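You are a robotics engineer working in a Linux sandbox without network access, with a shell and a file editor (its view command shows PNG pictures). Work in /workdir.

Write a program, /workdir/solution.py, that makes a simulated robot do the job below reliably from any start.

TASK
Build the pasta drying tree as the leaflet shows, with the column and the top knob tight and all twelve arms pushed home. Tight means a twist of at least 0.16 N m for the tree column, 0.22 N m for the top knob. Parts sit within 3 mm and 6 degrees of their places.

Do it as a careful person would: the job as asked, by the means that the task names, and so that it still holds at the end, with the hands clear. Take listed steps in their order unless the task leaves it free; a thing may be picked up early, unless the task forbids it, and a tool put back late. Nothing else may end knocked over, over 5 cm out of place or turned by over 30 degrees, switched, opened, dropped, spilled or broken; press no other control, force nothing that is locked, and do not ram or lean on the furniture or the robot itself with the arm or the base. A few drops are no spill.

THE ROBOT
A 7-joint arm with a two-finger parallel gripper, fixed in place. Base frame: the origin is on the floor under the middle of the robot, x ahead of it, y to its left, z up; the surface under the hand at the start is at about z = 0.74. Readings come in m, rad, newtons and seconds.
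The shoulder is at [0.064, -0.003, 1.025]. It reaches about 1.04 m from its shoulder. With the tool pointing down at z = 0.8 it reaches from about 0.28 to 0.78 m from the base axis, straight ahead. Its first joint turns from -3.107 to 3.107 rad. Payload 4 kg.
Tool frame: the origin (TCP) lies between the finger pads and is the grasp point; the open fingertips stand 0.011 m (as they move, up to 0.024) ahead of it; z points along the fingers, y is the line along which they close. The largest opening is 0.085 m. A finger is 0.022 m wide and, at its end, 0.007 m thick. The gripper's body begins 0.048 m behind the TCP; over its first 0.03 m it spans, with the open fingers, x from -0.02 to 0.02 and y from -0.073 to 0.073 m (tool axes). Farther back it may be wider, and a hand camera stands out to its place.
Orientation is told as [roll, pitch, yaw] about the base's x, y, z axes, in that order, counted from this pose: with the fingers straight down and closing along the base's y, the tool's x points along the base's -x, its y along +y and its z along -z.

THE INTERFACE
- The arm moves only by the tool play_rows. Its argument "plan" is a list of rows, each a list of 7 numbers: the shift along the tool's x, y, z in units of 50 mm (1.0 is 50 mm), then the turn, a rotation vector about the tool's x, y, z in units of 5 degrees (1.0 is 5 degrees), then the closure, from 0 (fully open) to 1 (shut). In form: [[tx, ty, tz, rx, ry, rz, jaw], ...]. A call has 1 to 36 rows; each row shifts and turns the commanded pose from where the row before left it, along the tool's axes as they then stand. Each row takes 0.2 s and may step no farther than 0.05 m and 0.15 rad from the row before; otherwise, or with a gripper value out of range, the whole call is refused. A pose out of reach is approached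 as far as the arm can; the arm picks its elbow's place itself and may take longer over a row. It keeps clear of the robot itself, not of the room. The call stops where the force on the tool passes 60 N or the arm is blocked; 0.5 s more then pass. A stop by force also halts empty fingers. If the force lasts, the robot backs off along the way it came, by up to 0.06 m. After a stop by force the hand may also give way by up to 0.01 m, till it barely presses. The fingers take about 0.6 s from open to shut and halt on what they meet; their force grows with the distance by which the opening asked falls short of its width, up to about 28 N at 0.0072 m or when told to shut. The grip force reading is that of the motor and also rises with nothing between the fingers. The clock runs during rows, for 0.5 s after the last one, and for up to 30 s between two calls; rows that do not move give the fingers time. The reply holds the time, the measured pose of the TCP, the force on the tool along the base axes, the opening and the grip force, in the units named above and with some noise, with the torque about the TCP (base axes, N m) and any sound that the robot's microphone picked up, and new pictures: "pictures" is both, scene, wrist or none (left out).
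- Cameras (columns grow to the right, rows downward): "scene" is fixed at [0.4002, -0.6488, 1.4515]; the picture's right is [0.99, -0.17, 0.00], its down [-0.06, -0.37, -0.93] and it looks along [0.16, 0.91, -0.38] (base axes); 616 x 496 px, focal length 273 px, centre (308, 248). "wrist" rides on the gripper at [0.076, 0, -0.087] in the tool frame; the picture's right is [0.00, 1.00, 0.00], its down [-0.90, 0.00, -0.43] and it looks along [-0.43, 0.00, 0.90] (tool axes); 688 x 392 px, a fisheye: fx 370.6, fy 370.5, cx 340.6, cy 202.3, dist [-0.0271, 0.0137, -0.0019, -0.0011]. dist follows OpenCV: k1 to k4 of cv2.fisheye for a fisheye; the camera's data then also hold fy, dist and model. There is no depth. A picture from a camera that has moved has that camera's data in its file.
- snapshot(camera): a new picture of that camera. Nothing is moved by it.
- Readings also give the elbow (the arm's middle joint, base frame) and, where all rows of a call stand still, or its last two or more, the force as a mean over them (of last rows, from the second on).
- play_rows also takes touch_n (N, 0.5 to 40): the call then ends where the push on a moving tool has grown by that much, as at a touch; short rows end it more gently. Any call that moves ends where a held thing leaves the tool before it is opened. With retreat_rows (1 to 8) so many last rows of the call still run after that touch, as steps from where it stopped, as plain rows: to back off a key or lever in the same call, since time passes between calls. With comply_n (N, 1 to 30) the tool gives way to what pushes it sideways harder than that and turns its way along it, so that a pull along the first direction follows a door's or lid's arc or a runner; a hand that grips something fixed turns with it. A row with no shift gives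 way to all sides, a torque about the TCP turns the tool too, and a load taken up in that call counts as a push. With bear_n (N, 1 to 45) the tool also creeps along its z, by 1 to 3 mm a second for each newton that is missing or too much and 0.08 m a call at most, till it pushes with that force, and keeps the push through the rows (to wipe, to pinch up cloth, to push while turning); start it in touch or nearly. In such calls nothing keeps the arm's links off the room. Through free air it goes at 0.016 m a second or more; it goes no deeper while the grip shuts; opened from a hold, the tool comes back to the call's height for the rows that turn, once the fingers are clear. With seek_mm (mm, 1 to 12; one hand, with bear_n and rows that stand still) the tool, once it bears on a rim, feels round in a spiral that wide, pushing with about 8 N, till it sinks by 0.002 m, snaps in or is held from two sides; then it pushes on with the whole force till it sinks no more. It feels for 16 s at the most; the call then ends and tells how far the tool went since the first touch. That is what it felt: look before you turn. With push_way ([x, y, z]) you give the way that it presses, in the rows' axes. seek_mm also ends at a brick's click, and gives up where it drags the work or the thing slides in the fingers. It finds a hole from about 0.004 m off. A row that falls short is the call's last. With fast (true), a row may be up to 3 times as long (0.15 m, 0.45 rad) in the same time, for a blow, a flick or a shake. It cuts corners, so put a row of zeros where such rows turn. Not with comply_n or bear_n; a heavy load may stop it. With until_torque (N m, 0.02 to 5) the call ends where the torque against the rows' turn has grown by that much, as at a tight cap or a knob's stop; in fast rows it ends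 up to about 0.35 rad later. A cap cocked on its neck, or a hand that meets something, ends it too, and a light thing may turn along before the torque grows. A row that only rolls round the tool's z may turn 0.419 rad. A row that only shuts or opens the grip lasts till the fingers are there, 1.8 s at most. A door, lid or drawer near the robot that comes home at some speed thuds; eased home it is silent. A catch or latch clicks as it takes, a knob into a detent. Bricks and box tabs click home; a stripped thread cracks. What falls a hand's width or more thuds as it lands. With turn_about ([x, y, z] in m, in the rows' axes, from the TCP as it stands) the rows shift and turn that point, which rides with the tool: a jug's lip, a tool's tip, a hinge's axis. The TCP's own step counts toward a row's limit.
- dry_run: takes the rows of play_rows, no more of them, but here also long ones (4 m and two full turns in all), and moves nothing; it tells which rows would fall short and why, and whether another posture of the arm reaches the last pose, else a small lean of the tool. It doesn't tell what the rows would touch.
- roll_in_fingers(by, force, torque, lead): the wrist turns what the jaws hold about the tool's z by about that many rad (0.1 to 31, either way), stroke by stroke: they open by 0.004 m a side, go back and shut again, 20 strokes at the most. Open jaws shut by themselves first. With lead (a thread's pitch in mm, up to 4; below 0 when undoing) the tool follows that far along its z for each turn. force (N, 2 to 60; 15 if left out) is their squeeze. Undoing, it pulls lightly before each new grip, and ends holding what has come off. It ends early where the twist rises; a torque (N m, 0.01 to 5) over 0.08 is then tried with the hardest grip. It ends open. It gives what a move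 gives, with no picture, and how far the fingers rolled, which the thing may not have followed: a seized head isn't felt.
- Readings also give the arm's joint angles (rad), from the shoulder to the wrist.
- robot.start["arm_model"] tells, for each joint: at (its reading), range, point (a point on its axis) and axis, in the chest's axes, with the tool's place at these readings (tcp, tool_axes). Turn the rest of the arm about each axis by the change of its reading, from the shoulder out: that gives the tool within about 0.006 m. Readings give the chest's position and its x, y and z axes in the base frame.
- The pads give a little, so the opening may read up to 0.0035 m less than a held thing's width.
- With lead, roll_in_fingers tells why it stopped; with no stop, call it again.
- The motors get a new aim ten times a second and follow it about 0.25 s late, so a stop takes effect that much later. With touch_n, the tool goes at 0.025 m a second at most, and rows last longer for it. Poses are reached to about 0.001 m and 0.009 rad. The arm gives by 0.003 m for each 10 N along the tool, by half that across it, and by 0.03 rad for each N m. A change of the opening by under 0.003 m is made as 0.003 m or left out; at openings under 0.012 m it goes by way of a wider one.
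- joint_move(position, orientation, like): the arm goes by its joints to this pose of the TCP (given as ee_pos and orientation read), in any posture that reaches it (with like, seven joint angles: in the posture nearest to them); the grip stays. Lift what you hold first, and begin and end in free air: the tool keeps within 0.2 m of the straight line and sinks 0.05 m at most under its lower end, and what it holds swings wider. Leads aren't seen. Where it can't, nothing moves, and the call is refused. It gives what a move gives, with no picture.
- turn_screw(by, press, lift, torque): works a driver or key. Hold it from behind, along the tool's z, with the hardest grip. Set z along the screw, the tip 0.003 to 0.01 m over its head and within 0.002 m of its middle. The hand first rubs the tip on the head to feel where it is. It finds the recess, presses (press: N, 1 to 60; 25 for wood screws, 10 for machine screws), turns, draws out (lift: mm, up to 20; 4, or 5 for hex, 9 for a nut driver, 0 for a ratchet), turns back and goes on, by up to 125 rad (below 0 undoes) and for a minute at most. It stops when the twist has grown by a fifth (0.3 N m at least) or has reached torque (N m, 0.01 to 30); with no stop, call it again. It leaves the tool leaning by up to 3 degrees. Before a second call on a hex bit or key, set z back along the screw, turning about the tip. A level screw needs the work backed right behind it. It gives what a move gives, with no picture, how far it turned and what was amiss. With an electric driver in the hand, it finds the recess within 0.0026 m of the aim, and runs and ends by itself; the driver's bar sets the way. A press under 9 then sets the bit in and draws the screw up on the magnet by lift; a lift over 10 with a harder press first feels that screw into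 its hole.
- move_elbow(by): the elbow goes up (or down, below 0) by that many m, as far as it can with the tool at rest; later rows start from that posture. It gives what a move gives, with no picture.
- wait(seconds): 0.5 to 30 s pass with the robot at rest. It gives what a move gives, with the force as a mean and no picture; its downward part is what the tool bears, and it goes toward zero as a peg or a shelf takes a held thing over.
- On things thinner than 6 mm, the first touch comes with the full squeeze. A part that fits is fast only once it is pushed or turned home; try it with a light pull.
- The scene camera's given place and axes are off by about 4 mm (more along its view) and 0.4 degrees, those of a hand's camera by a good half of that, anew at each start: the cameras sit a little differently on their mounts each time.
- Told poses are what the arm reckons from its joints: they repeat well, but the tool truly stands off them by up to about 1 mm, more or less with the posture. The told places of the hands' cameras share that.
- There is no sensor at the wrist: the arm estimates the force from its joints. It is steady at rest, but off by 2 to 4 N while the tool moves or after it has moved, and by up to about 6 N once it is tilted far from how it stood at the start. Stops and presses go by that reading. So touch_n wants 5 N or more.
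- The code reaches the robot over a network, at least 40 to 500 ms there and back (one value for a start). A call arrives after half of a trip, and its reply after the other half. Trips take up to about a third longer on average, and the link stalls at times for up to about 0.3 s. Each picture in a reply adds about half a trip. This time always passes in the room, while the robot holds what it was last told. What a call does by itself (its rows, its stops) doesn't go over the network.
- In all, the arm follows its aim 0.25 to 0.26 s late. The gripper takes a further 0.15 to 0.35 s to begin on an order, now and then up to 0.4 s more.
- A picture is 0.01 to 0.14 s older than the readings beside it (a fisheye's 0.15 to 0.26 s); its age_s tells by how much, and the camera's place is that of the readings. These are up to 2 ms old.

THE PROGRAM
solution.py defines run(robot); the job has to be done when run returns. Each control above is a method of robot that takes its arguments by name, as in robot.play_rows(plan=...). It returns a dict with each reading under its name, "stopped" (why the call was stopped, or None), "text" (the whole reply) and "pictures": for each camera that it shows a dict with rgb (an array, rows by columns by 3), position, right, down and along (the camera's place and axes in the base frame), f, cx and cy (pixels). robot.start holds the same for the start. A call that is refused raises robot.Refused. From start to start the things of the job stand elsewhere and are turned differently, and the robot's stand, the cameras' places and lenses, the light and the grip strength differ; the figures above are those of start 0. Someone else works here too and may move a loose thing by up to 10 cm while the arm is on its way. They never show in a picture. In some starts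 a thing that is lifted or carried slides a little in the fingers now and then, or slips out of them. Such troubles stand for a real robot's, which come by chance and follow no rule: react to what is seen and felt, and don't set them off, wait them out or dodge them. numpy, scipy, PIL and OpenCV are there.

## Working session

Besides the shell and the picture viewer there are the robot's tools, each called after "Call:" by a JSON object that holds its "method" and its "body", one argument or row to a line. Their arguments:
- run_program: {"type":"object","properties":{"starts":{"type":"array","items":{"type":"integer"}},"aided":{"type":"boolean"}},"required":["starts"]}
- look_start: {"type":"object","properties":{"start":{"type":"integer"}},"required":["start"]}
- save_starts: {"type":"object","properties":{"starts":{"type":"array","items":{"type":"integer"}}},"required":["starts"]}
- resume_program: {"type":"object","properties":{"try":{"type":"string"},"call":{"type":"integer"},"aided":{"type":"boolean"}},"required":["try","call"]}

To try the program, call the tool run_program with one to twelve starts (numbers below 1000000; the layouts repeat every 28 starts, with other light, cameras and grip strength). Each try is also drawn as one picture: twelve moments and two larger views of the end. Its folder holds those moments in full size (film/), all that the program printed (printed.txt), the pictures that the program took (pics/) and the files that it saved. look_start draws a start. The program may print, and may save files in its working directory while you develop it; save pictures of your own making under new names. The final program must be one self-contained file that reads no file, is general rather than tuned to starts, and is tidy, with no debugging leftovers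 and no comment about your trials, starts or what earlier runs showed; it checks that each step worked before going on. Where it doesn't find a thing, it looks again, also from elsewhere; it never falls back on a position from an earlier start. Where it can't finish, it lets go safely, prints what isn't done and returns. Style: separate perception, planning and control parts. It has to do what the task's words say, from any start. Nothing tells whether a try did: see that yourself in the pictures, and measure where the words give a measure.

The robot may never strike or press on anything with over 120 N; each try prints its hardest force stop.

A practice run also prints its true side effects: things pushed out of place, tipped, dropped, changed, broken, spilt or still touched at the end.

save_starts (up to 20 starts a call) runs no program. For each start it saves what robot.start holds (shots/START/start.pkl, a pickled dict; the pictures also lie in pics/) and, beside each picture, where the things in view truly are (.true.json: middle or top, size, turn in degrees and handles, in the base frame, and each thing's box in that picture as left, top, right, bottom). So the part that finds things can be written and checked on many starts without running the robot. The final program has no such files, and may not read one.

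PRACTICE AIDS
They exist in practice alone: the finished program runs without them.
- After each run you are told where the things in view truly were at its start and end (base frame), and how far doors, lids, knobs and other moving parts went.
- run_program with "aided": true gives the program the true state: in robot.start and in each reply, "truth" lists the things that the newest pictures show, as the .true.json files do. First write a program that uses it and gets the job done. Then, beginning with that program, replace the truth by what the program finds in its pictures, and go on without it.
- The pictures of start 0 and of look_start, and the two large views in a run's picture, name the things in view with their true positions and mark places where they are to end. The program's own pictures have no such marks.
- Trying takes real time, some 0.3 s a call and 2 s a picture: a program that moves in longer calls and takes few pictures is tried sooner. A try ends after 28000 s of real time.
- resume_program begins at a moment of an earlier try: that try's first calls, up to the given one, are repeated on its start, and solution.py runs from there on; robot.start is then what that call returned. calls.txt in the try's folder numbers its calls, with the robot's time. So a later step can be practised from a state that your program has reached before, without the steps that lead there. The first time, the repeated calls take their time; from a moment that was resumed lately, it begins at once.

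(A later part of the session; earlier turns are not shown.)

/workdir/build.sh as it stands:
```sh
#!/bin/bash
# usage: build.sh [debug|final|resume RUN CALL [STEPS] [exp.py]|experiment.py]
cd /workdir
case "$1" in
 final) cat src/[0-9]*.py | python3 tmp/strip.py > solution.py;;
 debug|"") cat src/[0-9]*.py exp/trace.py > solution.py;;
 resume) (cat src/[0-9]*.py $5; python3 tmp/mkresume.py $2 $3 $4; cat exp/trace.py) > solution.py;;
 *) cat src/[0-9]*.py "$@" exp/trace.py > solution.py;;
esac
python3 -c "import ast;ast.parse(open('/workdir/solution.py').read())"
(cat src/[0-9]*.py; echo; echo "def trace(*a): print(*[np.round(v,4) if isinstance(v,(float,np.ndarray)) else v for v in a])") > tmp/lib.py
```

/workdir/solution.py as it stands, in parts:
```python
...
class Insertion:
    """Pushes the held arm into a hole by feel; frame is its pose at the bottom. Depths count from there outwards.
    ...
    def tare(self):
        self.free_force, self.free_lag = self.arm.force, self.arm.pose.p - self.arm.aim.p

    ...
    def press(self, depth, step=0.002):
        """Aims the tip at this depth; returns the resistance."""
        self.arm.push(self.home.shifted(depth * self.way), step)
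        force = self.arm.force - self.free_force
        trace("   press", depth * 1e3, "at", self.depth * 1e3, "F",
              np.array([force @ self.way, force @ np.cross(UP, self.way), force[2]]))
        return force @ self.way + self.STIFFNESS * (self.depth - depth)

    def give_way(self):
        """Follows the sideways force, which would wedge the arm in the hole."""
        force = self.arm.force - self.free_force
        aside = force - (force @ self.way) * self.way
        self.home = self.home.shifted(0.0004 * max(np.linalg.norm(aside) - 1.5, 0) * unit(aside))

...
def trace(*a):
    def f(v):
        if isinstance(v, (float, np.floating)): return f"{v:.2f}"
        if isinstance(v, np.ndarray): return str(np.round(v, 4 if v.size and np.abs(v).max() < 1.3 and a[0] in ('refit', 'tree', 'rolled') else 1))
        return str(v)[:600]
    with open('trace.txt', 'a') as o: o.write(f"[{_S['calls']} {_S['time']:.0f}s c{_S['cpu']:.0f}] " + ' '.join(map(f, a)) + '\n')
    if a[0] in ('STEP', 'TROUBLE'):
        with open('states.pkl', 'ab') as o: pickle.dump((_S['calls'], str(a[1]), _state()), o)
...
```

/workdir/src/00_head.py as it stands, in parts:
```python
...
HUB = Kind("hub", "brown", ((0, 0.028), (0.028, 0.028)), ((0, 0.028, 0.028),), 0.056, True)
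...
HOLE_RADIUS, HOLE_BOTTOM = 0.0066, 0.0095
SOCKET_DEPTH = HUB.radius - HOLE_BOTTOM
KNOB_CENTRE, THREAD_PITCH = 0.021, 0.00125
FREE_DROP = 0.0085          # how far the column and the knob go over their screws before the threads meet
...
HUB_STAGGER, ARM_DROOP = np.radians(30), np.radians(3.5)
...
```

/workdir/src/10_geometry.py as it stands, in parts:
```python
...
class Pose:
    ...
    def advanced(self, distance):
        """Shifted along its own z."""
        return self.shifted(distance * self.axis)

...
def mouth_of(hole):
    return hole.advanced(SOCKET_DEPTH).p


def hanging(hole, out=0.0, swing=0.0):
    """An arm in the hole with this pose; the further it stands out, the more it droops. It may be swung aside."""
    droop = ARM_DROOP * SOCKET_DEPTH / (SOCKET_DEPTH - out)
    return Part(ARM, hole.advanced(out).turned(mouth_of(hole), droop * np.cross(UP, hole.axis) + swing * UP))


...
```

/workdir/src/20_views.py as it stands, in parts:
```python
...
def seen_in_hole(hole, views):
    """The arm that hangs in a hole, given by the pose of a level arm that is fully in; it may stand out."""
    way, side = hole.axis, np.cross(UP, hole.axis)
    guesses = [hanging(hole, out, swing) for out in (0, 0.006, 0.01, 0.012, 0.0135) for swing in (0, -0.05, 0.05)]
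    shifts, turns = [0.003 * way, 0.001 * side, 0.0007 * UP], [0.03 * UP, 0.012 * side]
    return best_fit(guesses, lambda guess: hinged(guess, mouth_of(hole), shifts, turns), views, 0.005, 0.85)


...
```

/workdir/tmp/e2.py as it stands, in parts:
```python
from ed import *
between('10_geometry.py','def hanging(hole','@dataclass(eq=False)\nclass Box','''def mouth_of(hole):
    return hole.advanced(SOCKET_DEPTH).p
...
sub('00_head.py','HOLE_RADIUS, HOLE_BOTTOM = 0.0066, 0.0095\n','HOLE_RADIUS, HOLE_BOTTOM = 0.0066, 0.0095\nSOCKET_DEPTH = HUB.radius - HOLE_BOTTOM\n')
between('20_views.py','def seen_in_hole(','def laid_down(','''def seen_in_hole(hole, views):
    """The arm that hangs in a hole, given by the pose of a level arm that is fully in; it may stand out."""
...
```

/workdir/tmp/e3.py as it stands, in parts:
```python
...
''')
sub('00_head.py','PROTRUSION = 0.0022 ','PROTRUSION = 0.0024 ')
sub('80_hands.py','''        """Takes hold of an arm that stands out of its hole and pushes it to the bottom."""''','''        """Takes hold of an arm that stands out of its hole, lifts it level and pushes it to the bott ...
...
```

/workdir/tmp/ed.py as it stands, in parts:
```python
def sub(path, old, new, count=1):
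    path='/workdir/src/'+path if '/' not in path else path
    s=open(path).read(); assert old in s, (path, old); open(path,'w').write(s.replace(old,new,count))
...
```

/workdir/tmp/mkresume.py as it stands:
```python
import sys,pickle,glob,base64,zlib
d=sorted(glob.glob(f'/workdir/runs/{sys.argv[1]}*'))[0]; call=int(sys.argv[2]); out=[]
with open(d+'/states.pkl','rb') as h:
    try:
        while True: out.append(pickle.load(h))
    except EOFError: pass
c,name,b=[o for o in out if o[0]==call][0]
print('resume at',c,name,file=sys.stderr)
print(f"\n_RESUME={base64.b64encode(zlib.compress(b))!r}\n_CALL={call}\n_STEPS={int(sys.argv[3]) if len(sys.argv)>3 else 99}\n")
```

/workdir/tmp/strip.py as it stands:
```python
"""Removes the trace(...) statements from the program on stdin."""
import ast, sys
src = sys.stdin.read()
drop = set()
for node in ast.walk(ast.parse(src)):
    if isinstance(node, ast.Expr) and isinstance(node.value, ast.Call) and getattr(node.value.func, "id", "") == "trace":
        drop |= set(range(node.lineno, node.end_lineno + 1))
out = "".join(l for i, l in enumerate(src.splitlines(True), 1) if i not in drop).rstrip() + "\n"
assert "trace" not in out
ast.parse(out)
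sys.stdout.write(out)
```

```bash
cd /workdir; ls runs/071_start614; head -5 runs/071_start614/calls.txt; wc -l runs/071_start614/calls.txt; head -30 runs/071_start614/trace.txt | cut -c1-250; head -c 1500 runs/071_start614/printed.txt; sed -n '544,548p' runs/069_start614/calls.txt | cut -c1-200
```

```text
calls.pkl
calls.txt
film
film.png
pics
printed.txt
solution.py
states.pkl
trace.txt
1 1.6 s play_rows
2 3.2 s move_elbow
3 11.0 s play_rows
4 12.0 s play_rows
5 12.8 s play_rows
1059 runs/071_start614/calls.txt
[0 0s c0] STEP looking over the table
[1 1098s c0]    ! play_rows hardest press of base, trunk or arm so far: 68 N
[2 1099s c0]    ! move_elbow hardest press of base, trunk or arm so far: 68 N
[3 1107s c0]    ! play_rows hardest press of base, trunk or arm so far: 68 N
[4 1111s c0]    ! play_rows hardest press of base, trunk or arm so far: 68 N
[5 1113s c0]    ! move_elbow hardest press of base, trunk or arm so far: 68 N
[6 1114s c0]    ! play_rows hardest press of base, trunk or arm so far: 68 N
[7 1116s c0]    ! play_rows hardest press of base, trunk or arm so far: 68 N
[8 1116s c0]    ! play_rows hardest press of base, trunk or arm so far: 68 N
[9 1118s c0]    ! play_rows hardest press of base, trunk or arm so far: 68 N
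[10 1119s c0]    ! play_rows hardest press of base, trunk or arm so far: 68 N
[11 1121s c1]    ! play_rows hardest press of base, trunk or arm so far: 68 N
[12 1122s c1]    ! play_rows hardest press of base, trunk or arm so far: 68 N
[13 1124s c1]    ! play_rows hardest press of base, trunk or arm so far: 68 N
[14 1124s c1]    ! play_rows hardest press of base, trunk or arm so far: 68 N
[15 1126s c1]    ! play_rows hardest press of base, trunk or arm so far: 68 N
[16 1127s c1]    ! play_rows hardest press of base, trunk or arm so far: 68 N
[17 1129s c1]    ! play_rows hardest press of base, trunk or arm so far: 68 N
[18 1130s c1]    ! play_rows hardest press of base, trunk or arm so far: 68 N
[19 1132s c1]    ! play_rows hardest press of base, trunk or arm so far: 68 N
[20 1132s c1]    ! play_rows hardest press of base, trunk or arm so far: 68 N
[21 1136s c3]    ! play_rows hardest press of base, trunk or arm so far: 68 N
[22 1137s c3]    ! play_rows hardest press of base, trunk or arm so far: 68 N
[23 1139s c4]    ! play_rows hardest press of base, trunk or arm so far: 68 N
[24 1140s c4]    ! play_rows hardest press of base, trunk or arm so far: 68 N
[25 1142s c4]    ! play_rows hardest press of base, trunk or arm so far: 68 N
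[26 1142s c4]    ! play_rows hardest press of base, trunk or arm so far: 68 N
[27 1144s c4]    ! play_rows hardest press of base, trunk or arm so far: 68 N
[28 1145s c4]    ! play_rows hardest press of base, trunk or arm so far: 68 N
[29 1147s c4]    ! play_rows hardest press of base, trunk or arm so far: 68 N
Trouble while looking over the table: something is in the robot's way (stopped in row 5: the force on the tool passed its limit at 85 N (the readings are from after the stop); the commanded pose is now the measured one).
Trouble while looking over the table: something is in the robot's way (stopped in row 5: the force on the tool passed its limit at 70 N (the readings are from after the stop); the commanded pose is now the measured one).
Trouble while looking over the table: something is in the robot's way (stopped in row 6: the force on the tool passed its limit at 79 N (the readings are from after the stop); the commanded pose is now the measured one).
Trouble while looking over the table: something is in the robot's way (stopped in row 5: the force on the tool passed its limit at 88 N (the readings are from after the stop); the commanded pose is now the measured one).
Trouble while looking over the table: something is in the robot's way (stopped in row 6: the force on the tool passed its limit at 84 N (the readings are from after the stop); the commanded pose is now the measured one).
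Trouble while looking over the table: something is in the robot's way (stopped in row 5: the force on the tool passed its limit at 72 N (the readings are from after the stop); the commanded pose is now the measured one).
Trouble while looking over the table: something is in the robot's way (stopped in row 6: the force on the tool passed its limit at 81 N (the readings are from after the stop)544 1393.5 s play_rows
545 1395.2 s play_rows
546 1396.1 s play_rows
547 1405.5 s play_rows
548 1406.3 s play_rows
```

View /workdir/runs/071_start614/film.png

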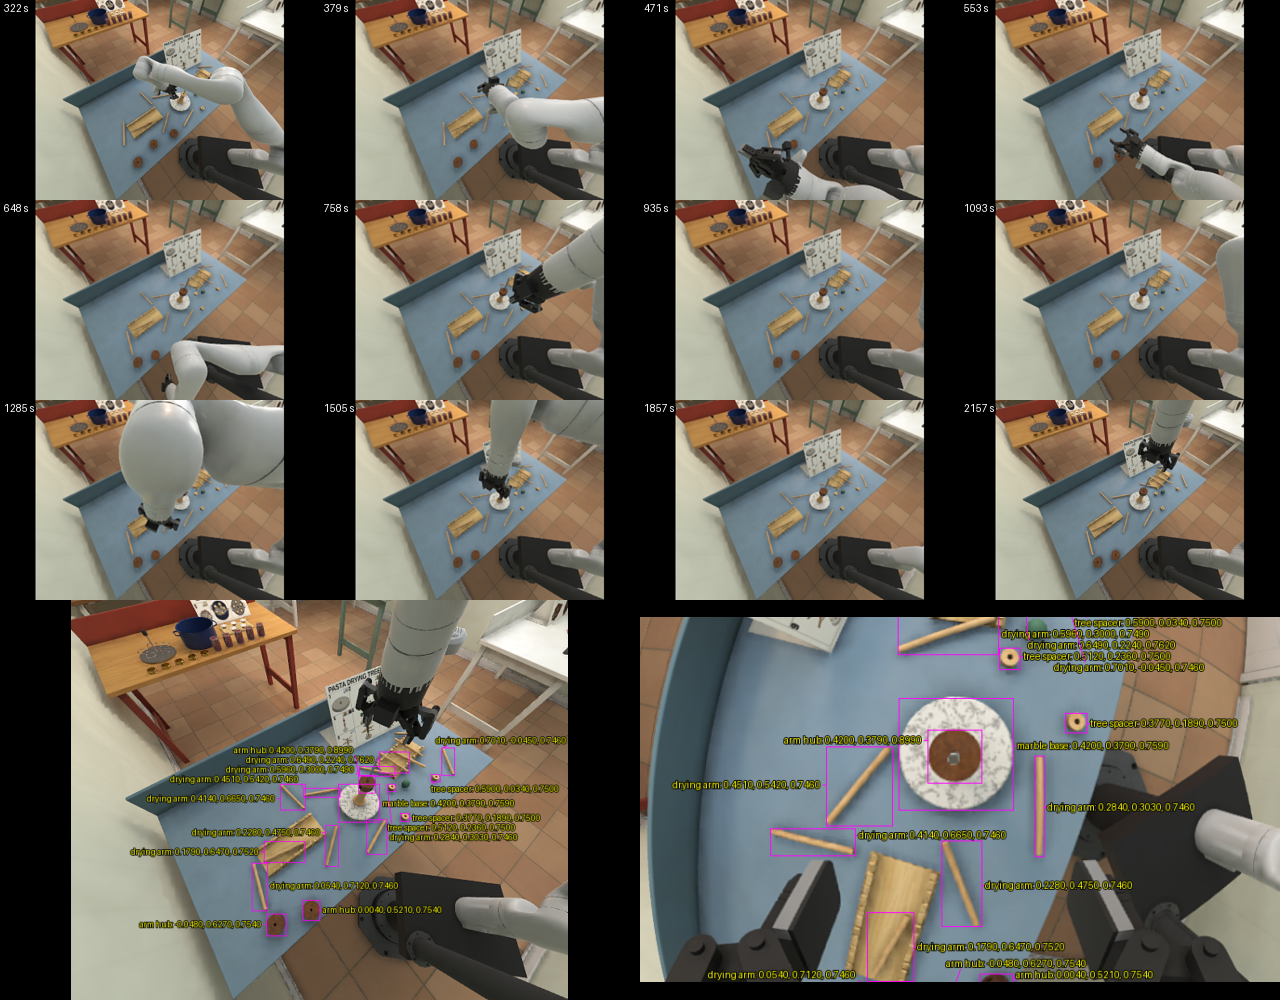

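```bash
cd /workdir; rm -rf runs/071_start614/pics; ./build.sh resume 069_start614 73 1 && tail -c 300 solution.py; grep "STEP" runs/069_start611/trace.txt | sed -n '13,16p'
```

```text
, self.eyes.sweeps = st['camera'], st['bearings'], st['sweeps']
        self.arm.held, self.arm.aim, self.arm.closure = st['held'], st['aim'], st['closure']
        self.left = self.left[-st['left']:][:_STEPS]; _S['calls'] = _CALL
Job.__init__ = _new
_run = run
def run(robot):
    _run(_Spy(robot))
[274 1006s c76] STEP making room at the arms
[274 1006s c76] STEP fitting arm 1 of the bottom hub
[298 1054s c80] STEP fitting arm 2 of the bottom hub
[320 1098s c82] STEP fitting arm 3 of the bottom hubresume at 73 fitting the bottom hub
```

Call:
{"method": "resume_program", "body": {
  "try": "069_start614",
  "call": 73
}}

```text
start 614: the program ran to its end; ended at 364 s after 17 calls; force stops 0; side effects: none; picture: runs/072_start614/film.png
truly, at the start (base frame, m): marble base middle [0.414, 0.371, 0.759], turned -45.0 degrees; arm hub middle [-0.048, 0.627, 0.754], turned 151.0 degrees; tree spacer middle [0.377, 0.189, 0.75], turned -112.0 degrees; drying arm middle [0.108, 0.769, 0.746], turned 19.0 degrees; drying arm middle [0.414, 0.665, 0.746], turned -130.0 degrees; drying arm middle [0.228, 0.475, 0.746], turned -9.0 degrees; drying arm middle [0.175, 0.648, 0.752], turned -57.0 degrees; arm hub middle [0.066, 0.543, 0.754], turned 94.0 degrees; tree spacer middle [0.59, 0.034, 0.75], turned 6.0 degrees; drying arm middle [0.284, 0.303, 0.746], turned 153.0 degrees; drying arm middle [0.451, 0.542, 0.746], turned 109.0 degrees; drying arm middle [0.596, 0.3, 0.749], turned 81.0 degrees; drying arm middle [0.649, 0.224, 0.762], turned 53.0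 degrees; arm hub middle [0.152, 0.409, 0.754], turned -134.0 degrees; tree spacer middle [0.512, 0.236, 0.75], turned -32.0 degrees; drying arm middle [0.701, -0.045, 0.746], turned -172.0 degrees
truly, at the end (base frame, m): marble base middle [0.412, 0.373, 0.759], turned -47.0 degrees; arm hub middle [-0.048, 0.627, 0.754], turned 151.0 degrees; tree spacer middle [0.377, 0.189, 0.75], turned -112.0 degrees; drying arm middle [0.108, 0.769, 0.746], turned 19.0 degrees; drying arm middle [0.414, 0.665, 0.746], turned -130.0 degrees; drying arm middle [0.228, 0.475, 0.746], turned -9.0 degrees; drying arm middle [0.175, 0.648, 0.752], turned -57.0 degrees; arm hub middle [0.066, 0.543, 0.754], turned 94.0 degrees; tree spacer middle [0.59, 0.034, 0.75], turned 6.0 degrees; drying arm middle [0.284, 0.303, 0.746], turned 153.0 degrees; drying arm middle [0.451, 0.542, 0.746], turned 109.0 degrees; drying arm middle [0.596, 0.3, 0.749], turned 81.0 degrees; drying arm middle [0.649, 0.224, 0.762], turned 53.0 degrees; arm hub middle [0.412, 0.374, 0.898], turned -140.0 degrees; tree spacer middle [0.512, 0.236, 0.75], turned -32.0 degrees; drying arm middle [0.701, -0.045, 0.746], turned -172.0 degrees
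The tree is built.
```

```bash
cd /workdir; cat runs/072_start614/trace.txt; cat > exp/short.py <<'E'


_OUTS = [0.007, 0.010, 0.012, 0.0055]
_from_outside = Insertion.from_outside
def _short(self):
    if not _OUTS:
        return _from_outside(self)
    self.press(self.OUTSIDE, 0.006); self.tare()
    out = _OUTS.pop(0)
    self.press(self.ENTERED); self.give_way(); self.press(out)
    trace("LEFT OUT", out * 1e3)
    return True
Insertion.from_outside = _short
E
./build.sh resume 069_start611 274 5 exp/short.py && tail -c 100 solution.py
```

```text
[73 0s c0] STEP fitting the bottom hub
[73 0s c0] pick hub 1.05 lean 0.80 [ 7.9  0.  25.8]
[75 332s c0]    sighted hub 0.62 [ 0.4  2.  -0.4]
[75 332s c0] refit hub 1.00 [0.1807 0.2909 0.    ] [0.1531 0.4102 0.754 ]
[75 332s c0]    anew 1.05 78.00 lean 0.80 [ 7.9  0.  25.8]
[75 332s c0]    yaw -13.73 0.48 46.27
[81 344s c1] held hub 0.44 0.99 foot [-0.3  0.8  0.6] tip 0.70 57.20
[81 344s c1]    sighted rod 0.84 [-0.2  0.6  0.5]
[83 347s c1] peck [0. 0. 0.] -15.21 [-1.5 -1.  -0.7]
[84 354s c1] rest 0.39 [-1.2 -0.8 -1. ]
[88 359s c1]    sighted hub 0.64 [ 0.2  1.6 -0.2]
[88 359s c1]    sighted tree 0.77 [ 0.1  1.3 -0.1]
[88 359s c1]    yaw 0.43 0.50 40.43
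[:_STEPS]; _S['calls'] = _CALL
Job.__init__ = _new
_run = run
def run(robot):
    _run(_Spy(robot))resume at 274 making room at the arms
```

Call:
{"method": "resume_program", "body": {
  "try": "069_start611",
  "call": 274
}}

```text
start 611: the program ran to its end; ended at 1510 s after 219 calls; force stops 0; side effects: none; picture: runs/073_start611/film.png
truly, at the start (base frame, m): marble base middle [0.439, 0.228, 0.759], turned 44.0 degrees; arm hub middle [0.028, 0.549, 0.754], turned 53.0 degrees; tree spacer middle [0.331, 0.292, 0.75], turned 178.0 degrees; drying arm middle [0.081, 0.62, 0.746], turned -56.0 degrees; drying arm middle [0.405, 0.637, 0.746], turned -36.0 degrees; drying arm middle [0.127, 0.736, 0.746], turned 69.0 degrees; drying arm middle [0.24, 0.4, 0.746], turned -180.0 degrees; arm hub middle [0.109, 0.484, 0.754], turned -148.0 degrees; tree spacer middle [0.553, 0.039, 0.75], turned 161.0 degrees; drying arm middle [0.333, 0.542, 0.762], turned 39.0 degrees; drying arm middle [0.361, 0.509, 0.762], turned 39.0 degrees; drying arm middle [0.649, 0.22, 0.752], turned 137.0 degrees; drying arm middle [0.549, 0.416, 0.746], turned -149.0 degrees; arm hub middle [0.464, 0.44, 0.754], turned -18.0 degrees; tree spacer middle [0.599, 0.106, 0.75], turned -156.0 degrees; drying arm middle [0.868, 0.081, 0.746], turned -149.0 degrees
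truly, at the end (base frame, m): marble base middle [0.44, 0.228, 0.759], turned 43.0 degrees; arm hub middle [0.44, 0.227, 0.946], turned 122.0 degrees; tree spacer middle [0.439, 0.227, 0.922], turned 149.0 degrees; drying arm middle [0.081, 0.62, 0.746], turned -56.0 degrees; drying arm middle [0.405, 0.637, 0.746], turned -36.0 degrees; drying arm middle [0.127, 0.736, 0.746], turned 69.0 degrees; drying arm middle [0.528, 0.232, 0.894], turned 3.0 degrees; arm hub middle [0.439, 0.227, 0.994], turned 153.0 degrees; tree spacer middle [0.44, 0.227, 1.018], turned -166.0 degrees; drying arm middle [0.442, 0.139, 0.895], turned -88.0 degrees; drying arm middle [0.435, 0.317, 0.895], turned 93.0 degrees; drying arm middle [0.35, 0.227, 0.894], turned -180.0 degrees; drying arm middle [0.549, 0.416, 0.746], turned -149.0 degrees; arm hub middle [0.439, 0.228, 0.898], turned 92.0 degrees; tree spacer middle [0.44, 0.227, 0.97], turned -139.0 degrees; drying arm middle [0.868, 0.081, 0.746], turned -149.0 degrees
Trouble while fitting arm 2 of the bottom hub: the arm is not in its hole.
Trouble while fitting arm 2 of the bottom hub: the arm is not in its hole.
The tree is built.
```

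```bash
cd /workdir; grep -v "sighted\|sitting\|held\|anew\|refit\|hanging 0.[012]\|yaw" runs/073_start611/trace.txt | cut -c1-150
```

```text
[274 0s c0] STEP making room at the arms
[274 0s c0] STEP fitting arm 1 of the bottom hub
[274 0s c0] pick arm 1.59 lean 1.37 [17.2  0.  84.9]
[286 1040s c2]    hole 0.55 0.95 -1.00 1.20
[288 1044s c2]    press 25.00 at 24.88 F [ 0.2  1.1 -0.1]
[289 1046s c2]    press 14.00 at 14.10 F [ 0.6 -0.2  0.7]
[290 1048s c2]    press 7.00 at 6.90 F [-1.5 -0.5  0.8]
[290 1048s c2] LEFT OUT 7.00
[293 1053s c2]    hanging 0.80 8.74 3.81 -0.22
[301 1070s c3]    hanging 0.98 5.65 6.38 -0.41
[307 1091s c13]    press 2.50 at 1.34 F [-0.3  0.9  0.3]
[308 1093s c13]    press -2.50 at -2.15 F [-1.  -0.1  0.5]
[309 1094s c13]    press -6.50 at -2.45 F [6.3 0.2 2. ]
[310 1096s c13]    press -2.95 at -2.35 F [2.3 0.2 0.8]
[313 1100s c13]    hanging 0.78 -0.31 3.48 -0.22
[313 1100s c13] STEP fitting arm 2 of the bottom hub
[313 1100s c13] pick arm 1.52 lean 1.37 [21.7  0.  84.9]
[324 1128s c16]    hole 0.52 0.95 1.50 0.80
[326 1132s c16]    press 25.00 at 25.38 F [ 0.7  0.3 -0.7]
[327 1135s c16]    press 14.00 at 13.40 F [-0.8 -0.1  0.7]
[328 1136s c16]    press 10.00 at 9.60 F [-1.3 -0.   0.5]
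[328 1136s c16] LEFT OUT 10.00
[339 1156s c17]    hanging 0.98 -0.50 3.68 -1.87
[339 1156s c17] TROUBLE the arm is not in its hole
[359 1207s c29] tree [-0.5043  0.0041  0.    ] [0.4389 0.2277 0.74  ]
[359 1207s c29] stock a0.99 a0.99 a0.99 a0.99 a0.98 a0.97 a0.94 a0.93 a0.92 a0.90 a0.86
[359 1207s c29] pick arm 1.49 lean 1.37 [21.7  0.  84.9]
[370 1239s c41]    hole 0.53 0.95 -1.00 1.60
[372 1243s c41]    press 25.00 at 24.73 F [ 0.5 -1.6  0.4]
[373 1246s c41]    press 14.00 at 14.19 F [-0.   1.5 -0.5]
[374 1247s c41]    press 12.00 at 12.38 F [-0.3  1.3 -0.8]
[374 1247s c41] LEFT OUT 12.00
[385 1266s c42]    hanging 0.98 -0.96 3.60 -1.58
[385 1266s c42] TROUBLE the arm is not in its hole
[405 1314s c54] tree [-0.0129  0.0289  0.    ] [0.439  0.2278 0.74  ]
[405 1314s c54] stock a0.99 a0.99 a0.99 a0.98 a0.98 a0.97 a0.96 a0.96 a0.95 a0.89 a0.80
[405 1314s c54] pick arm 1.60 lean 1.37 [17.2  0.  84.9]
[416 1353s c71]    hole 0.52 0.94 0.00 1.20
[418 1358s c71]    press 25.00 at 24.61 F [ 0.1 -0.3  0.3]
[419 1360s c71]    press 14.00 at 14.10 F [-0.2  0.7 -0.4]
[420 1362s c71]    press 5.50 at 5.69 F [-0.6  0.5 -1.1]
[420 1362s c71] LEFT OUT 5.50
[423 1367s c71]    hanging 0.60 7.12 3.77 -0.02
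[431 1381s c72]    hanging 0.86 5.98 5.23 -0.22
[431 1381s c72]    hanging 0.98 -0.46 3.77 -1.88
[437 1402s c81]    press 2.50 at 2.08 F [-0.5  0.2  1.1]
[438 1404s c81]    press -2.50 at -0.22 F [ 2.6  0.2 -0.4]
[439 1405s c81]    press -0.72 at -0.12 F [-0.1  0.4 -0.9]
[442 1410s c81]    hanging 0.62 -0.23 3.52 0.30
[442 1410s c81] STEP fitting arm 3 of the bottom hub
[442 1410s c81] pick arm 1.60 lean 1.37 [17.2  0.  84.9]
[453 1433s c82]    hole 0.57 0.94 0.00 0.40
[455 1437s c83]    press 25.00 at 25.97 F [-0.5 -0.7 -0.3]
[455 1437s c83] probe [0. 0. 0.]
[456 1439s c83]    press 14.00 at 13.18 F [ 0.2 -0.1 -0.4]
[457 1441s c83]    press 7.00 at 6.17 F [ 1.6  0.2 -1.2]
[458 1442s c83]    press 2.50 at 1.76 F [0.8 1.5 0.9]
[459 1444s c83]    press -2.50 at -1.11 F [3.1 0.4 0.6]
[460 1445s c83]    press -1.61 at -1.11 F [3.2 0.4 0.4]
[461 1446s c83]    press -1.61 at -1.11 F [3.3 0.4 0.3]
[462 1448s c83]    press -1.61 at -1.11 F [3.2 0.4 0.4]
[463 1449s c83]    press -1.61 at -1.11 F [3.2 0.4 0.4]
[464 1450s c83]    press -1.61 at -1.11 F [3.2 0.4 0.4]
[467 1455s c83]    hanging 0.76 0.26 3.43 -0.21
[467 1455s c83] STEP fitting arm 4 of the bottom hub
[467 1455s c83] pick arm 1.59 lean 1.37 [17.2  0.  84.9]
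[478 1483s c85]    hole 0.54 0.94 -0.50 1.60
[480 1488s c86]    press 25.00 at 24.20 F [ 1.2 -0.8  0.1]
[480 1488s c86] probe [0. 0. 0.]
[481 1490s c86]    press 14.00 at 14.89 F [ 1.7  0.4 -1.3]
[482 1491s c86]    press 11.50 at 11.58 F [ 1.1  0.4 -1.2]
[483 1493s c86]    press 7.00 at 6.79 F [ 0.3  0.6 -1.3]
[484 1494s c86]    press 2.50 at 3.67 F [ 0.7 -0.9 -3.5]
[485 1496s c86]    press -2.50 at -1.03 F [ 3.4 -1.  -0.6]
[486 1498s c86]    press -6.50 at -1.93 F [ 8.8 -2.2 -0.1]
[487 1499s c86]    press -2.43 at -0.93 F [ 3.8 -1.1 -1.5]
[488 1501s c86]    press -1.43 at -0.93 F [ 1.1 -0.7 -1.7]
[491 1505s c86]    hanging 0.65 -1.11 3.44 0.03
```

```bash
cd /workdir/tmp; cat > e4.py <<'E'
from ed import *
sub('10_geometry.py','    droop = ARM_DROOP * SOCKET_DEPTH / (SOCKET_DEPTH - out)\n','    droop = ARM_DROOP * ARM_BEARING / (ARM_BEARING - out)\n')
sub('10_geometry.py','    return hole.advanced(SOCKET_DEPTH).p\n','    return hole.advanced(HUB.radius - HOLE_BOTTOM).p\n')
sub('00_head.py','SOCKET_DEPTH = HUB.radius - HOLE_BOTTOM\n','ARM_BEARING = 0.0125        # over what length a hole bears an arm that is home\n')
sub('20_views.py','for out in (0, 0.006, 0.01, 0.012, 0.0135)','for out in (0, 0.004, 0.007, 0.0085, 0.0095)')
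E
python3 e4.py; cd ..; ./build.sh; cd tmp; python3 hang.py 069_start614 073_start611 069_start610 069_start612; cd ..; ./build.sh final && python3 tmp/lint.py; wc -l solution.py
```

```text
069_start614 764 12 0.994 142 old 0.74   1.4mm  5.6deg new 0.91   7.1mm 10.9deg
069_start614 803 12 0.994 143 old 0.63  -0.2mm  5.0deg new 0.89   6.6mm 11.3deg
069_start614 840 12 0.994 143 old 0.57  -2.1mm  4.5deg new 0.88   7.9mm 13.6deg
069_start614 138 56
073_start611 56 46
069_start610 24 6
069_start612 24 11
2901 lines
2901 solution.py
```

```bash
cd /workdir; ./build.sh && cp -r src tmp/src_074 && df -h /workdir | tail -1; ls tmp/*.py | tr '\n' ' '
```

```text
/dev/vda        252G  5.5G   76G   7% /
tmp/catch.py tmp/data.py tmp/dbg.py tmp/e1.py tmp/e2.py tmp/e3.py tmp/e4.py tmp/e_65.py tmp/e_67.py tmp/ed.py tmp/explib.py tmp/geo.py tmp/h2.py tmp/hang.py tmp/lib.py tmp/lib_old.py tmp/lint.py tmp/mk_held.py tmp/mkresume.py tmp/mont.py tmp/mosaic.py tmp/rundbg.py tmp/sh1.py tmp/sh2.py tmp/sh3.py tmp/slip.py tmp/slip2.py tmp/strip.py tmp/t_7.py tmp/t_a.py tmp/t_arms.py tmp/t_aside.py tmp/t_b.py tmp/t_c.py tmp/t_c1.py tmp/t_c2.py tmp/t_c3.py tmp/t_cal.py tmp/t_cal2.py tmp/t_cal3.py tmp/t_col.py tmp/t_conf.py tmp/t_corner.py tmp/t_d.py tmp/t_d1.py tmp/t_e.py tmp/t_f.py tmp/t_feas.py tmp/t_feas2.py tmp/t_flip.py tmp/t_g.py tmp/t_h.py tmp/t_h0.py tmp/t_h1.py tmp/t_h2.py tmp/t_h3.py tmp/t_hand.py tmp/t_held.py tmp/t_held2.py tmp/t_holes.py tmp/t_holes2.py tmp/t_i.py tmp/t_ins.py tmp/t_j.py tmp/t_k1.py tmp/t_k2.py tmp/t_k3.py tmp/t_lag.py tmp/t_leaf.py tmp/t_m3.py tmp/t_m4.py tmp/t_m5.py tmp/t_mast.py tmp/t_mast2.py tmp/t_mem.py tmp/t_prof.py tmp/t_s2.py tmp/t_s3.py tmp/t_s4.py tmp/t_s5.py tmp/t_s6.py tmp/t_scene.py tmp/t_shove.py tmp/t_stuck.py tmp/t_tight.py tmp/t_up.py tmp/t_up2.py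 tmp/t_up3.py tmp/t_v.py tmp/t_vis.py tmp/t_w.py tmp/v39.py tmp/v614.py tmp/v614b.py tmp/v614c.py tmp/v614d.py tmp/v614e.py tmp/vs.py tmp/vs2.py tmp/wide.py 
```

Call:
{"method": "run_program", "body": {
  "starts": [616,617,618,619,620,621]
}}

```text
start 616: the program ran to its end; ended at 1845 s after 745 calls; force stops 0; side effects: none; picture: runs/074_start616/film.png
truly, at the start (base frame, m): marble base middle [0.437, 0.291, 0.759], turned -39.0 degrees; arm hub middle [0.112, 0.498, 0.754], turned 165.0 degrees; tree spacer middle [0.328, 0.202, 0.75], turned -157.0 degrees; drying arm middle [0.196, 0.773, 0.746], turned 34.0 degrees; drying arm middle [0.04, 0.619, 0.746], turned 134.0 degrees; drying arm middle [0.247, 0.595, 0.762], turned 52.0 degrees; drying arm middle [0.364, 0.478, 0.746], turned -126.0 degrees; arm hub middle [0.081, 0.689, 0.754], turned 69.0 degrees; tree spacer middle [0.805, -0.027, 0.75], turned 43.0 degrees; drying arm middle [0.435, 0.631, 0.746], turned 144.0 degrees; drying arm middle [0.349, 0.516, 0.762], turned 52.0 degrees; drying arm middle [0.59, 0.312, 0.746], turned -111.0 degrees; drying arm middle [0.792, 0.03, 0.746], turned 48.0 degrees; arm hub middle [0.243, 0.311, 0.754], turned -175.0 degrees; tree spacer middle [0.596, -0.042, 0.75], turned 105.0 degrees; drying arm middle [0.698, 0.174, 0.762], turned 46.0 degrees
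truly, at the end (base frame, m): marble base middle [0.437, 0.291, 0.759], turned -39.0 degrees; arm hub middle [0.437, 0.291, 0.994], turned 90.0 degrees; drying arm middle [0.358, 0.333, 0.941], turned -28.0 degrees; drying arm middle [0.482, 0.369, 0.941], turned 60.0 degrees; drying arm middle [0.439, 0.38, 0.989], turned 89.0 degrees; drying arm middle [0.347, 0.292, 0.989], turned 0.0 degrees; arm hub middle [0.438, 0.291, 0.946], turned -119.0 degrees; drying arm middle [0.361, 0.244, 0.894], turned -148.0 degrees; drying arm middle [0.526, 0.291, 0.989], turned 0.0 degrees; drying arm middle [0.481, 0.213, 0.893], turned -61.0 degrees; drying arm middle [0.397, 0.211, 0.941], turned 64.0 degrees; arm hub middle [0.437, 0.291, 0.898], turned -60.0 degrees; tree spacer middle [0.437, 0.291, 1.018], turned 157.0 degrees; drying arm middle [0.514, 0.245, 0.941], turned -32.0 degrees; drying arm middle [0.395, 0.37, 0.893], turned -63.0 degrees; drying arm middle [0.515, 0.334, 0.895], turned 28.0 degrees
Trouble while fitting the bottom hub: the hub is no longer where it was seen.
Trouble while fitting arm 2 of the bottom hub: the arm has shifted in the fingers.
Trouble while fitting arm 1 of the middle hub: the arm has shifted in the fingers.
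Trouble while fitting arm 4 of the middle hub: the arm is no longer where it was seen.
Trouble while fitting arm 4 of the middle hub: the fingers closed to 0 mm and not on the arm.
Trouble while fitting arm 4 of the middle hub: the arm is no longer where it was seen.
Trouble while fitting arm 4 of the middle hub: the arm has shifted in the fingers.
Trouble while fitting arm 1 of the top hub: the arm has shifted in the fingers.
The tree is built.

start 617: the program ran to its end; ended at 1392 s after 522 calls; force stops 0; side effects: none; picture: runs/074_start617/film.png
truly, at the start (base frame, m): marble base middle [0.571, 0.033, 0.759], turned -91.0 degrees; arm hub middle [0.43, 0.468, 0.754], turned 105.0 degrees; tree spacer middle [0.648, -0.147, 0.75], turned 178.0 degrees; drying arm middle [0.552, 0.53, 0.749], turned 92.0 degrees; drying arm middle [0.562, 0.393, 0.762], turned 13.0 degrees; drying arm middle [0.571, 0.351, 0.762], turned 13.0 degrees; drying arm middle [0.581, 0.308, 0.762], turned 13.0 degrees; arm hub middle [0.434, 0.283, 0.754], turned 154.0 degrees; tree spacer middle [0.487, -0.175, 0.75], turned -108.0 degrees; drying arm middle [0.59, 0.267, 0.762], turned 13.0 degrees; drying arm middle [0.306, 0.411, 0.746], turned 104.0 degrees; drying arm middle [0.602, -0.268, 0.762], turned -14.0 degrees; drying arm middle [0.592, -0.31, 0.762], turned -14.0 degrees; arm hub middle [0.328, 0.195, 0.754], turned 141.0 degrees; tree spacer middle [0.283, -0.072, 0.75], turned -122.0 degrees; drying arm middle [0.582, -0.353, 0.762], turned -14.0 degrees
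truly, at the end (base frame, m): marble base middle [0.57, 0.031, 0.759], turned -93.0 degrees; arm hub middle [0.57, 0.032, 0.946], turned 40.0 degrees; drying arm middle [0.503, -0.027, 0.941], turned 41.0 degrees; drying arm middle [0.484, 0.057, 0.989], turned -16.0 degrees; drying arm middle [0.657, 0.048, 0.893], turned 11.0 degrees; drying arm middle [0.552, 0.118, 0.893], turned 101.0 degrees; arm hub middle [0.569, 0.031, 0.898], turned -77.0 degrees; drying arm middle [0.591, -0.056, 0.894], turned -75.0 degrees; drying arm middle [0.599, 0.116, 0.989], turned 71.0 degrees; drying arm middle [0.482, 0.009, 0.893], turned -166.0 degrees; drying arm middle [0.638, 0.09, 0.941], turned 41.0 degrees; arm hub middle [0.57, 0.031, 0.994], turned 71.0 degrees; tree spacer middle [0.57, 0.031, 1.018], turned -135.0 degrees; drying arm middle [0.541, -0.053, 0.991], turned 72.0 degrees; drying arm middle [0.631, -0.034, 0.941], turned -47.0 degrees; drying arm middle [0.513, 0.101, 0.941], turned 129.0 degrees
The tree is built.

start 618: the program ran to its end; ended at 1730 s after 646 calls; force stops 0; side effects: none; picture: runs/074_start618/film.png
truly, at the start (base frame, m): marble base middle [0.357, -0.083, 0.759], turned 104.0 degrees; arm hub middle [0.277, 0.355, 0.754], turned 111.0 degrees; tree spacer middle [0.267, -0.507, 0.75], turned -53.0 degrees; drying arm middle [0.386, 0.292, 0.746], turned 87.0 degrees; drying arm middle [0.589, 0.342, 0.759], turned 180.0 degrees; drying arm middle [0.504, 0.405, 0.746], turned 169.0 degrees; drying arm middle [0.379, 0.097, 0.746], turned 175.0 degrees; arm hub middle [0.292, 0.254, 0.754], turned -19.0 degrees; tree spacer middle [0.327, -0.246, 0.75], turned -89.0 degrees; drying arm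 middle [0.581, -0.122, 0.746], turned 108.0 degrees; drying arm middle [0.622, 0.221, 0.746], turned 87.0 degrees; drying arm middle [0.436, -0.219, 0.746], turned 172.0 degrees; drying arm middle [0.314, -0.379, 0.746], turned -151.0 degrees; arm hub middle [0.346, 0.162, 0.754], turned -86.0 degrees; tree spacer middle [0.392, -0.296, 0.75], turned -70.0 degrees; drying arm middle [0.536, -0.368, 0.762], turned -4.0 degrees
truly, at the end (base frame, m): marble base middle [0.356, -0.085, 0.759], turned 102.0 degrees; arm hub middle [0.357, -0.085, 0.994], turned 60.0 degrees; tree spacer middle [0.357, -0.086, 1.018], turned -2.0 degrees; drying arm middle [0.437, -0.043, 0.941], turned 27.0 degrees; drying arm middle [0.404, -0.009, 0.989], turned 58.0 degrees; drying arm middle [0.312, -0.162, 0.989], turned 60.0 degrees; drying arm middle [0.35, -0.174, 0.893], turned 85.0 degrees; arm hub middle [0.356, -0.085, 0.946], turned -62.0 degrees; drying arm middle [0.358, 0.004, 0.895], turned -91.0 degrees; drying arm middle [0.402, -0.162, 0.941], turned -58.0 degrees; drying arm middle [0.445, -0.091, 0.893], turned 175.0 degrees; drying arm middle [0.267, -0.083, 0.893], turned -1.0 degrees; arm hub middle [0.356, -0.085, 0.898], turned -92.0 degrees; drying arm middle [0.277, -0.128, 0.941], turned 29.0 degrees; drying arm middle [0.432, -0.134, 0.989], turned -34.0 degrees; drying arm middle [0.28, -0.04, 0.989], turned -31.0 degrees
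Trouble while setting the column on its stud: the column has shifted in the fingers.
Trouble while fitting the top hub: the hub has left the fingers.
Trouble while checking that all arms are home: no arm is seen where it can be picked up.
Trouble while checking that all arms are home: no arm is seen where it can be picked up.
The tree is built.

start 619: the program ran to its end; ended at 1514 s after 559 calls; force stops 0; side effects: none; picture: runs/074_start619/film.png
truly, at the start (base frame, m): marble base middle [0.424, 0.325, 0.759], turned -38.0 degrees; arm hub middle [0.162, 0.475, 0.754], turned -94.0 degrees; tree spacer middle [0.403, 0.138, 0.75], turned -64.0 degrees; drying arm middle [0.235, 0.648, 0.762], turned 46.0 degrees; drying arm middle [0.266, 0.618, 0.762], turned 46.0 degrees; drying arm middle [0.17, 0.711, 0.746], turned -3.0 degrees; drying arm middle [0.328, 0.557, 0.762], turned 46.0 degrees; arm hub middle [0.095, 0.604, 0.754], turned 33.0 degrees; tree spacer middle [0.604, -0.071, 0.75], turned -112.0 degrees; drying arm middle [0.199, 0.404, 0.746], turned -136.0 degrees; drying arm middle [0.389, 0.498, 0.762], turned 46.0 degrees; drying arm middle [0.521, 0.009, 0.746], turned 124.0 degrees; drying arm middle [0.735, 0.21, 0.762], turned -117.0 degrees; arm hub middle [0.546, 0.241, 0.754], turned -125.0 degrees; tree spacer middle [0.628, 0.289, 0.75], turned -159.0 degrees; drying arm middle [0.77, 0.145, 0.762], turned 56.0 degrees
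truly, at the end (base frame, m): marble base middle [0.424, 0.324, 0.759], turned -39.0 degrees; arm hub middle [0.423, 0.325, 0.946], turned 62.0 degrees; tree spacer middle [0.424, 0.323, 0.922], turned -61.0 degrees; drying arm middle [0.334, 0.319, 0.989], turned 3.0 degrees; drying arm middle [0.345, 0.368, 0.941], turned -29.0 degrees; drying arm middle [0.465, 0.404, 0.941], turned -117.0 degrees; drying arm middle [0.374, 0.398, 0.894], turned 124.0 degrees; arm hub middle [0.423, 0.323, 0.994], turned 2.0 degrees; tree spacer middle [0.424, 0.323, 1.018], turned -51.0 degrees; drying arm middle [0.473, 0.25, 0.893], turned 125.0 degrees; drying arm middle [0.497, 0.373, 0.893], turned 34.0 degrees; drying arm middle [0.347, 0.278, 0.893], turned 31.0 degrees; drying arm middle [0.383, 0.245, 0.943], turned -117.0 degrees; arm hub middle [0.423, 0.324, 0.898], turned -148.0 degrees; tree spacer middle [0.424, 0.323, 0.97], turned -127.0 degrees; drying arm middle [0.429, 0.234, 0.99], turned 94.0 degrees
The tree is built.

start 620: the program ran to its end; ended at 1606 s after 627 calls; force stops 0; side effects: none; picture: runs/074_start620/film.png
truly, at the start (base frame, m): marble base middle [0.578, 0.048, 0.759], turned 8.0 degrees; arm hub middle [0.393, 0.23, 0.754], turned -15.0 degrees; tree spacer middle [0.469, -0.51, 0.75], turned 69.0 degrees; drying arm middle [0.669, 0.547, 0.749], turned 112.0 degrees; drying arm middle [0.357, 0.408, 0.746], turned -81.0 degrees; drying arm middle [0.689, 0.391, 0.762], turned -165.0 degrees; drying arm middle [0.733, 0.334, 0.762], turned 14.0 degrees; arm hub middle [0.499, 0.436, 0.754], turned -110.0 degrees; tree spacer middle [0.573, -0.114, 0.75], turned 96.0 degrees; drying arm middle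 [0.487, 0.542, 0.746], turned -10.0 degrees; drying arm middle [0.726, 0.245, 0.762], turned -166.0 degrees; drying arm middle [0.692, -0.164, 0.746], turned 175.0 degrees; drying arm middle [0.359, -0.311, 0.746], turned 75.0 degrees; arm hub middle [0.383, 0.082, 0.754], turned -90.0 degrees; tree spacer middle [0.436, -0.058, 0.75], turned 16.0 degrees; drying arm middle [0.637, -0.297, 0.762], turned 20.0 degrees
truly, at the end (base frame, m): marble base middle [0.577, 0.046, 0.759], turned 7.0 degrees; arm hub middle [0.577, 0.047, 0.946], turned 109.0 degrees; tree spacer middle [0.577, 0.047, 1.018], turned -59.0 degrees; drying arm middle [0.645, -0.011, 0.991], turned 139.0 degrees; drying arm middle [0.547, 0.131, 0.943], turned -70.0 degrees; drying arm middle [0.636, 0.114, 0.991], turned 49.0 degrees; drying arm middle [0.52, -0.022, 0.989], turned -129.0 degrees; arm hub middle [0.577, 0.047, 0.994], turned -131.0 degrees; drying arm middle [0.592, 0.135, 0.895], turned -99.0 degrees; drying arm middle [0.49, 0.063, 0.894], turned 169.0 degrees; drying arm middle [0.666, 0.03, 0.894], turned 169.0 degrees; drying arm middle [0.604, -0.039, 0.942], turned 107.0 degrees; arm hub middle [0.578, 0.047, 0.898], turned -100.0 degrees; drying arm middle [0.565, -0.042, 0.894], turned 82.0 degrees; drying arm middle [0.661, 0.076, 0.941], turned -160.0 degrees; drying arm middle [0.493, 0.016, 0.941], turned -160.0 degrees
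Trouble while fitting arm 2 of the bottom hub: the arm has shifted in the fingers.
The tree is built.

start 621: the program ran to its end; ended at 1692 s after 657 calls; force stops 0; side effects: none; picture: runs/074_start621/film.png
truly, at the start (base frame, m): marble base middle [0.447, 0.065, 0.759], turned 3.0 degrees; arm hub middle [0.352, 0.606, 0.754], turned 86.0 degrees; tree spacer middle [0.633, 0.003, 0.75], turned -98.0 degrees; drying arm middle [0.654, 0.354, 0.759], turned 0.0 degrees; drying arm middle [0.413, 0.483, 0.746], turned -2.0 degrees; drying arm middle [0.577, 0.396, 0.762], turned 3.0 degrees; drying arm middle [0.585, 0.537, 0.746], turned -176.0 degrees; arm hub middle [0.407, 0.384, 0.754], turned 86.0 degrees; tree spacer middle [0.363, -0.276, 0.75], turned -80.0 degrees; drying arm middle [0.719, 0.197, 0.746], turned 95.0 degrees; drying arm middle [0.494, 0.262, 0.746], turned 82.0 degrees; drying arm middle [0.394, -0.065, 0.746], turned 165.0 degrees; drying arm middle [0.538, -0.21, 0.752], turned -83.0 degrees; arm hub middle [0.426, 0.255, 0.754], turned -115.0 degrees; tree spacer middle [0.616, -0.078, 0.75], turned 5.0 degrees; drying arm middle [0.693, -0.074, 0.746], turned -106.0 degrees
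truly, at the end (base frame, m): marble base middle [0.447, 0.064, 0.759], turned 1.0 degrees; arm hub middle [0.446, 0.063, 0.994], turned 63.0 degrees; drying arm middle [0.406, -0.016, 0.989], turned 63.0 degrees; drying arm middle [0.52, 0.113, 0.943], turned -146.0 degrees; drying arm middle [0.398, 0.139, 0.941], turned -57.0 degrees; drying arm middle [0.367, 0.104, 0.991], turned 153.0 degrees; arm hub middle [0.446, 0.063, 0.946], turned -147.0 degrees; tree spacer middle [0.446, 0.064, 1.018], turned 1.0 degrees; drying arm middle [0.494, -0.012, 0.941], turned 123.0 degrees; drying arm middle [0.357, 0.054, 0.894], turned -173.0 degrees; drying arm middle [0.536, 0.064, 0.893], turned 180.0 degrees; drying arm middle [0.526, 0.023, 0.991], turned 153.0 degrees; arm hub middle [0.446, 0.063, 0.898], turned 3.0 degrees; drying arm middle [0.445, 0.153, 0.893], turned 90.0 degrees; drying arm middle [0.451, -0.026, 0.893], turned -87.0 degrees; drying arm middle [0.489, 0.142, 0.991], turned -118.0 degrees
Trouble while fitting the middle hub: the hub is no longer where it was seen.
Trouble while fitting the top hub: the hub has left the fingers.
Trouble while fitting arm 4 of the bottom hub: the arm has left the fingers.
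The tree is built.
```

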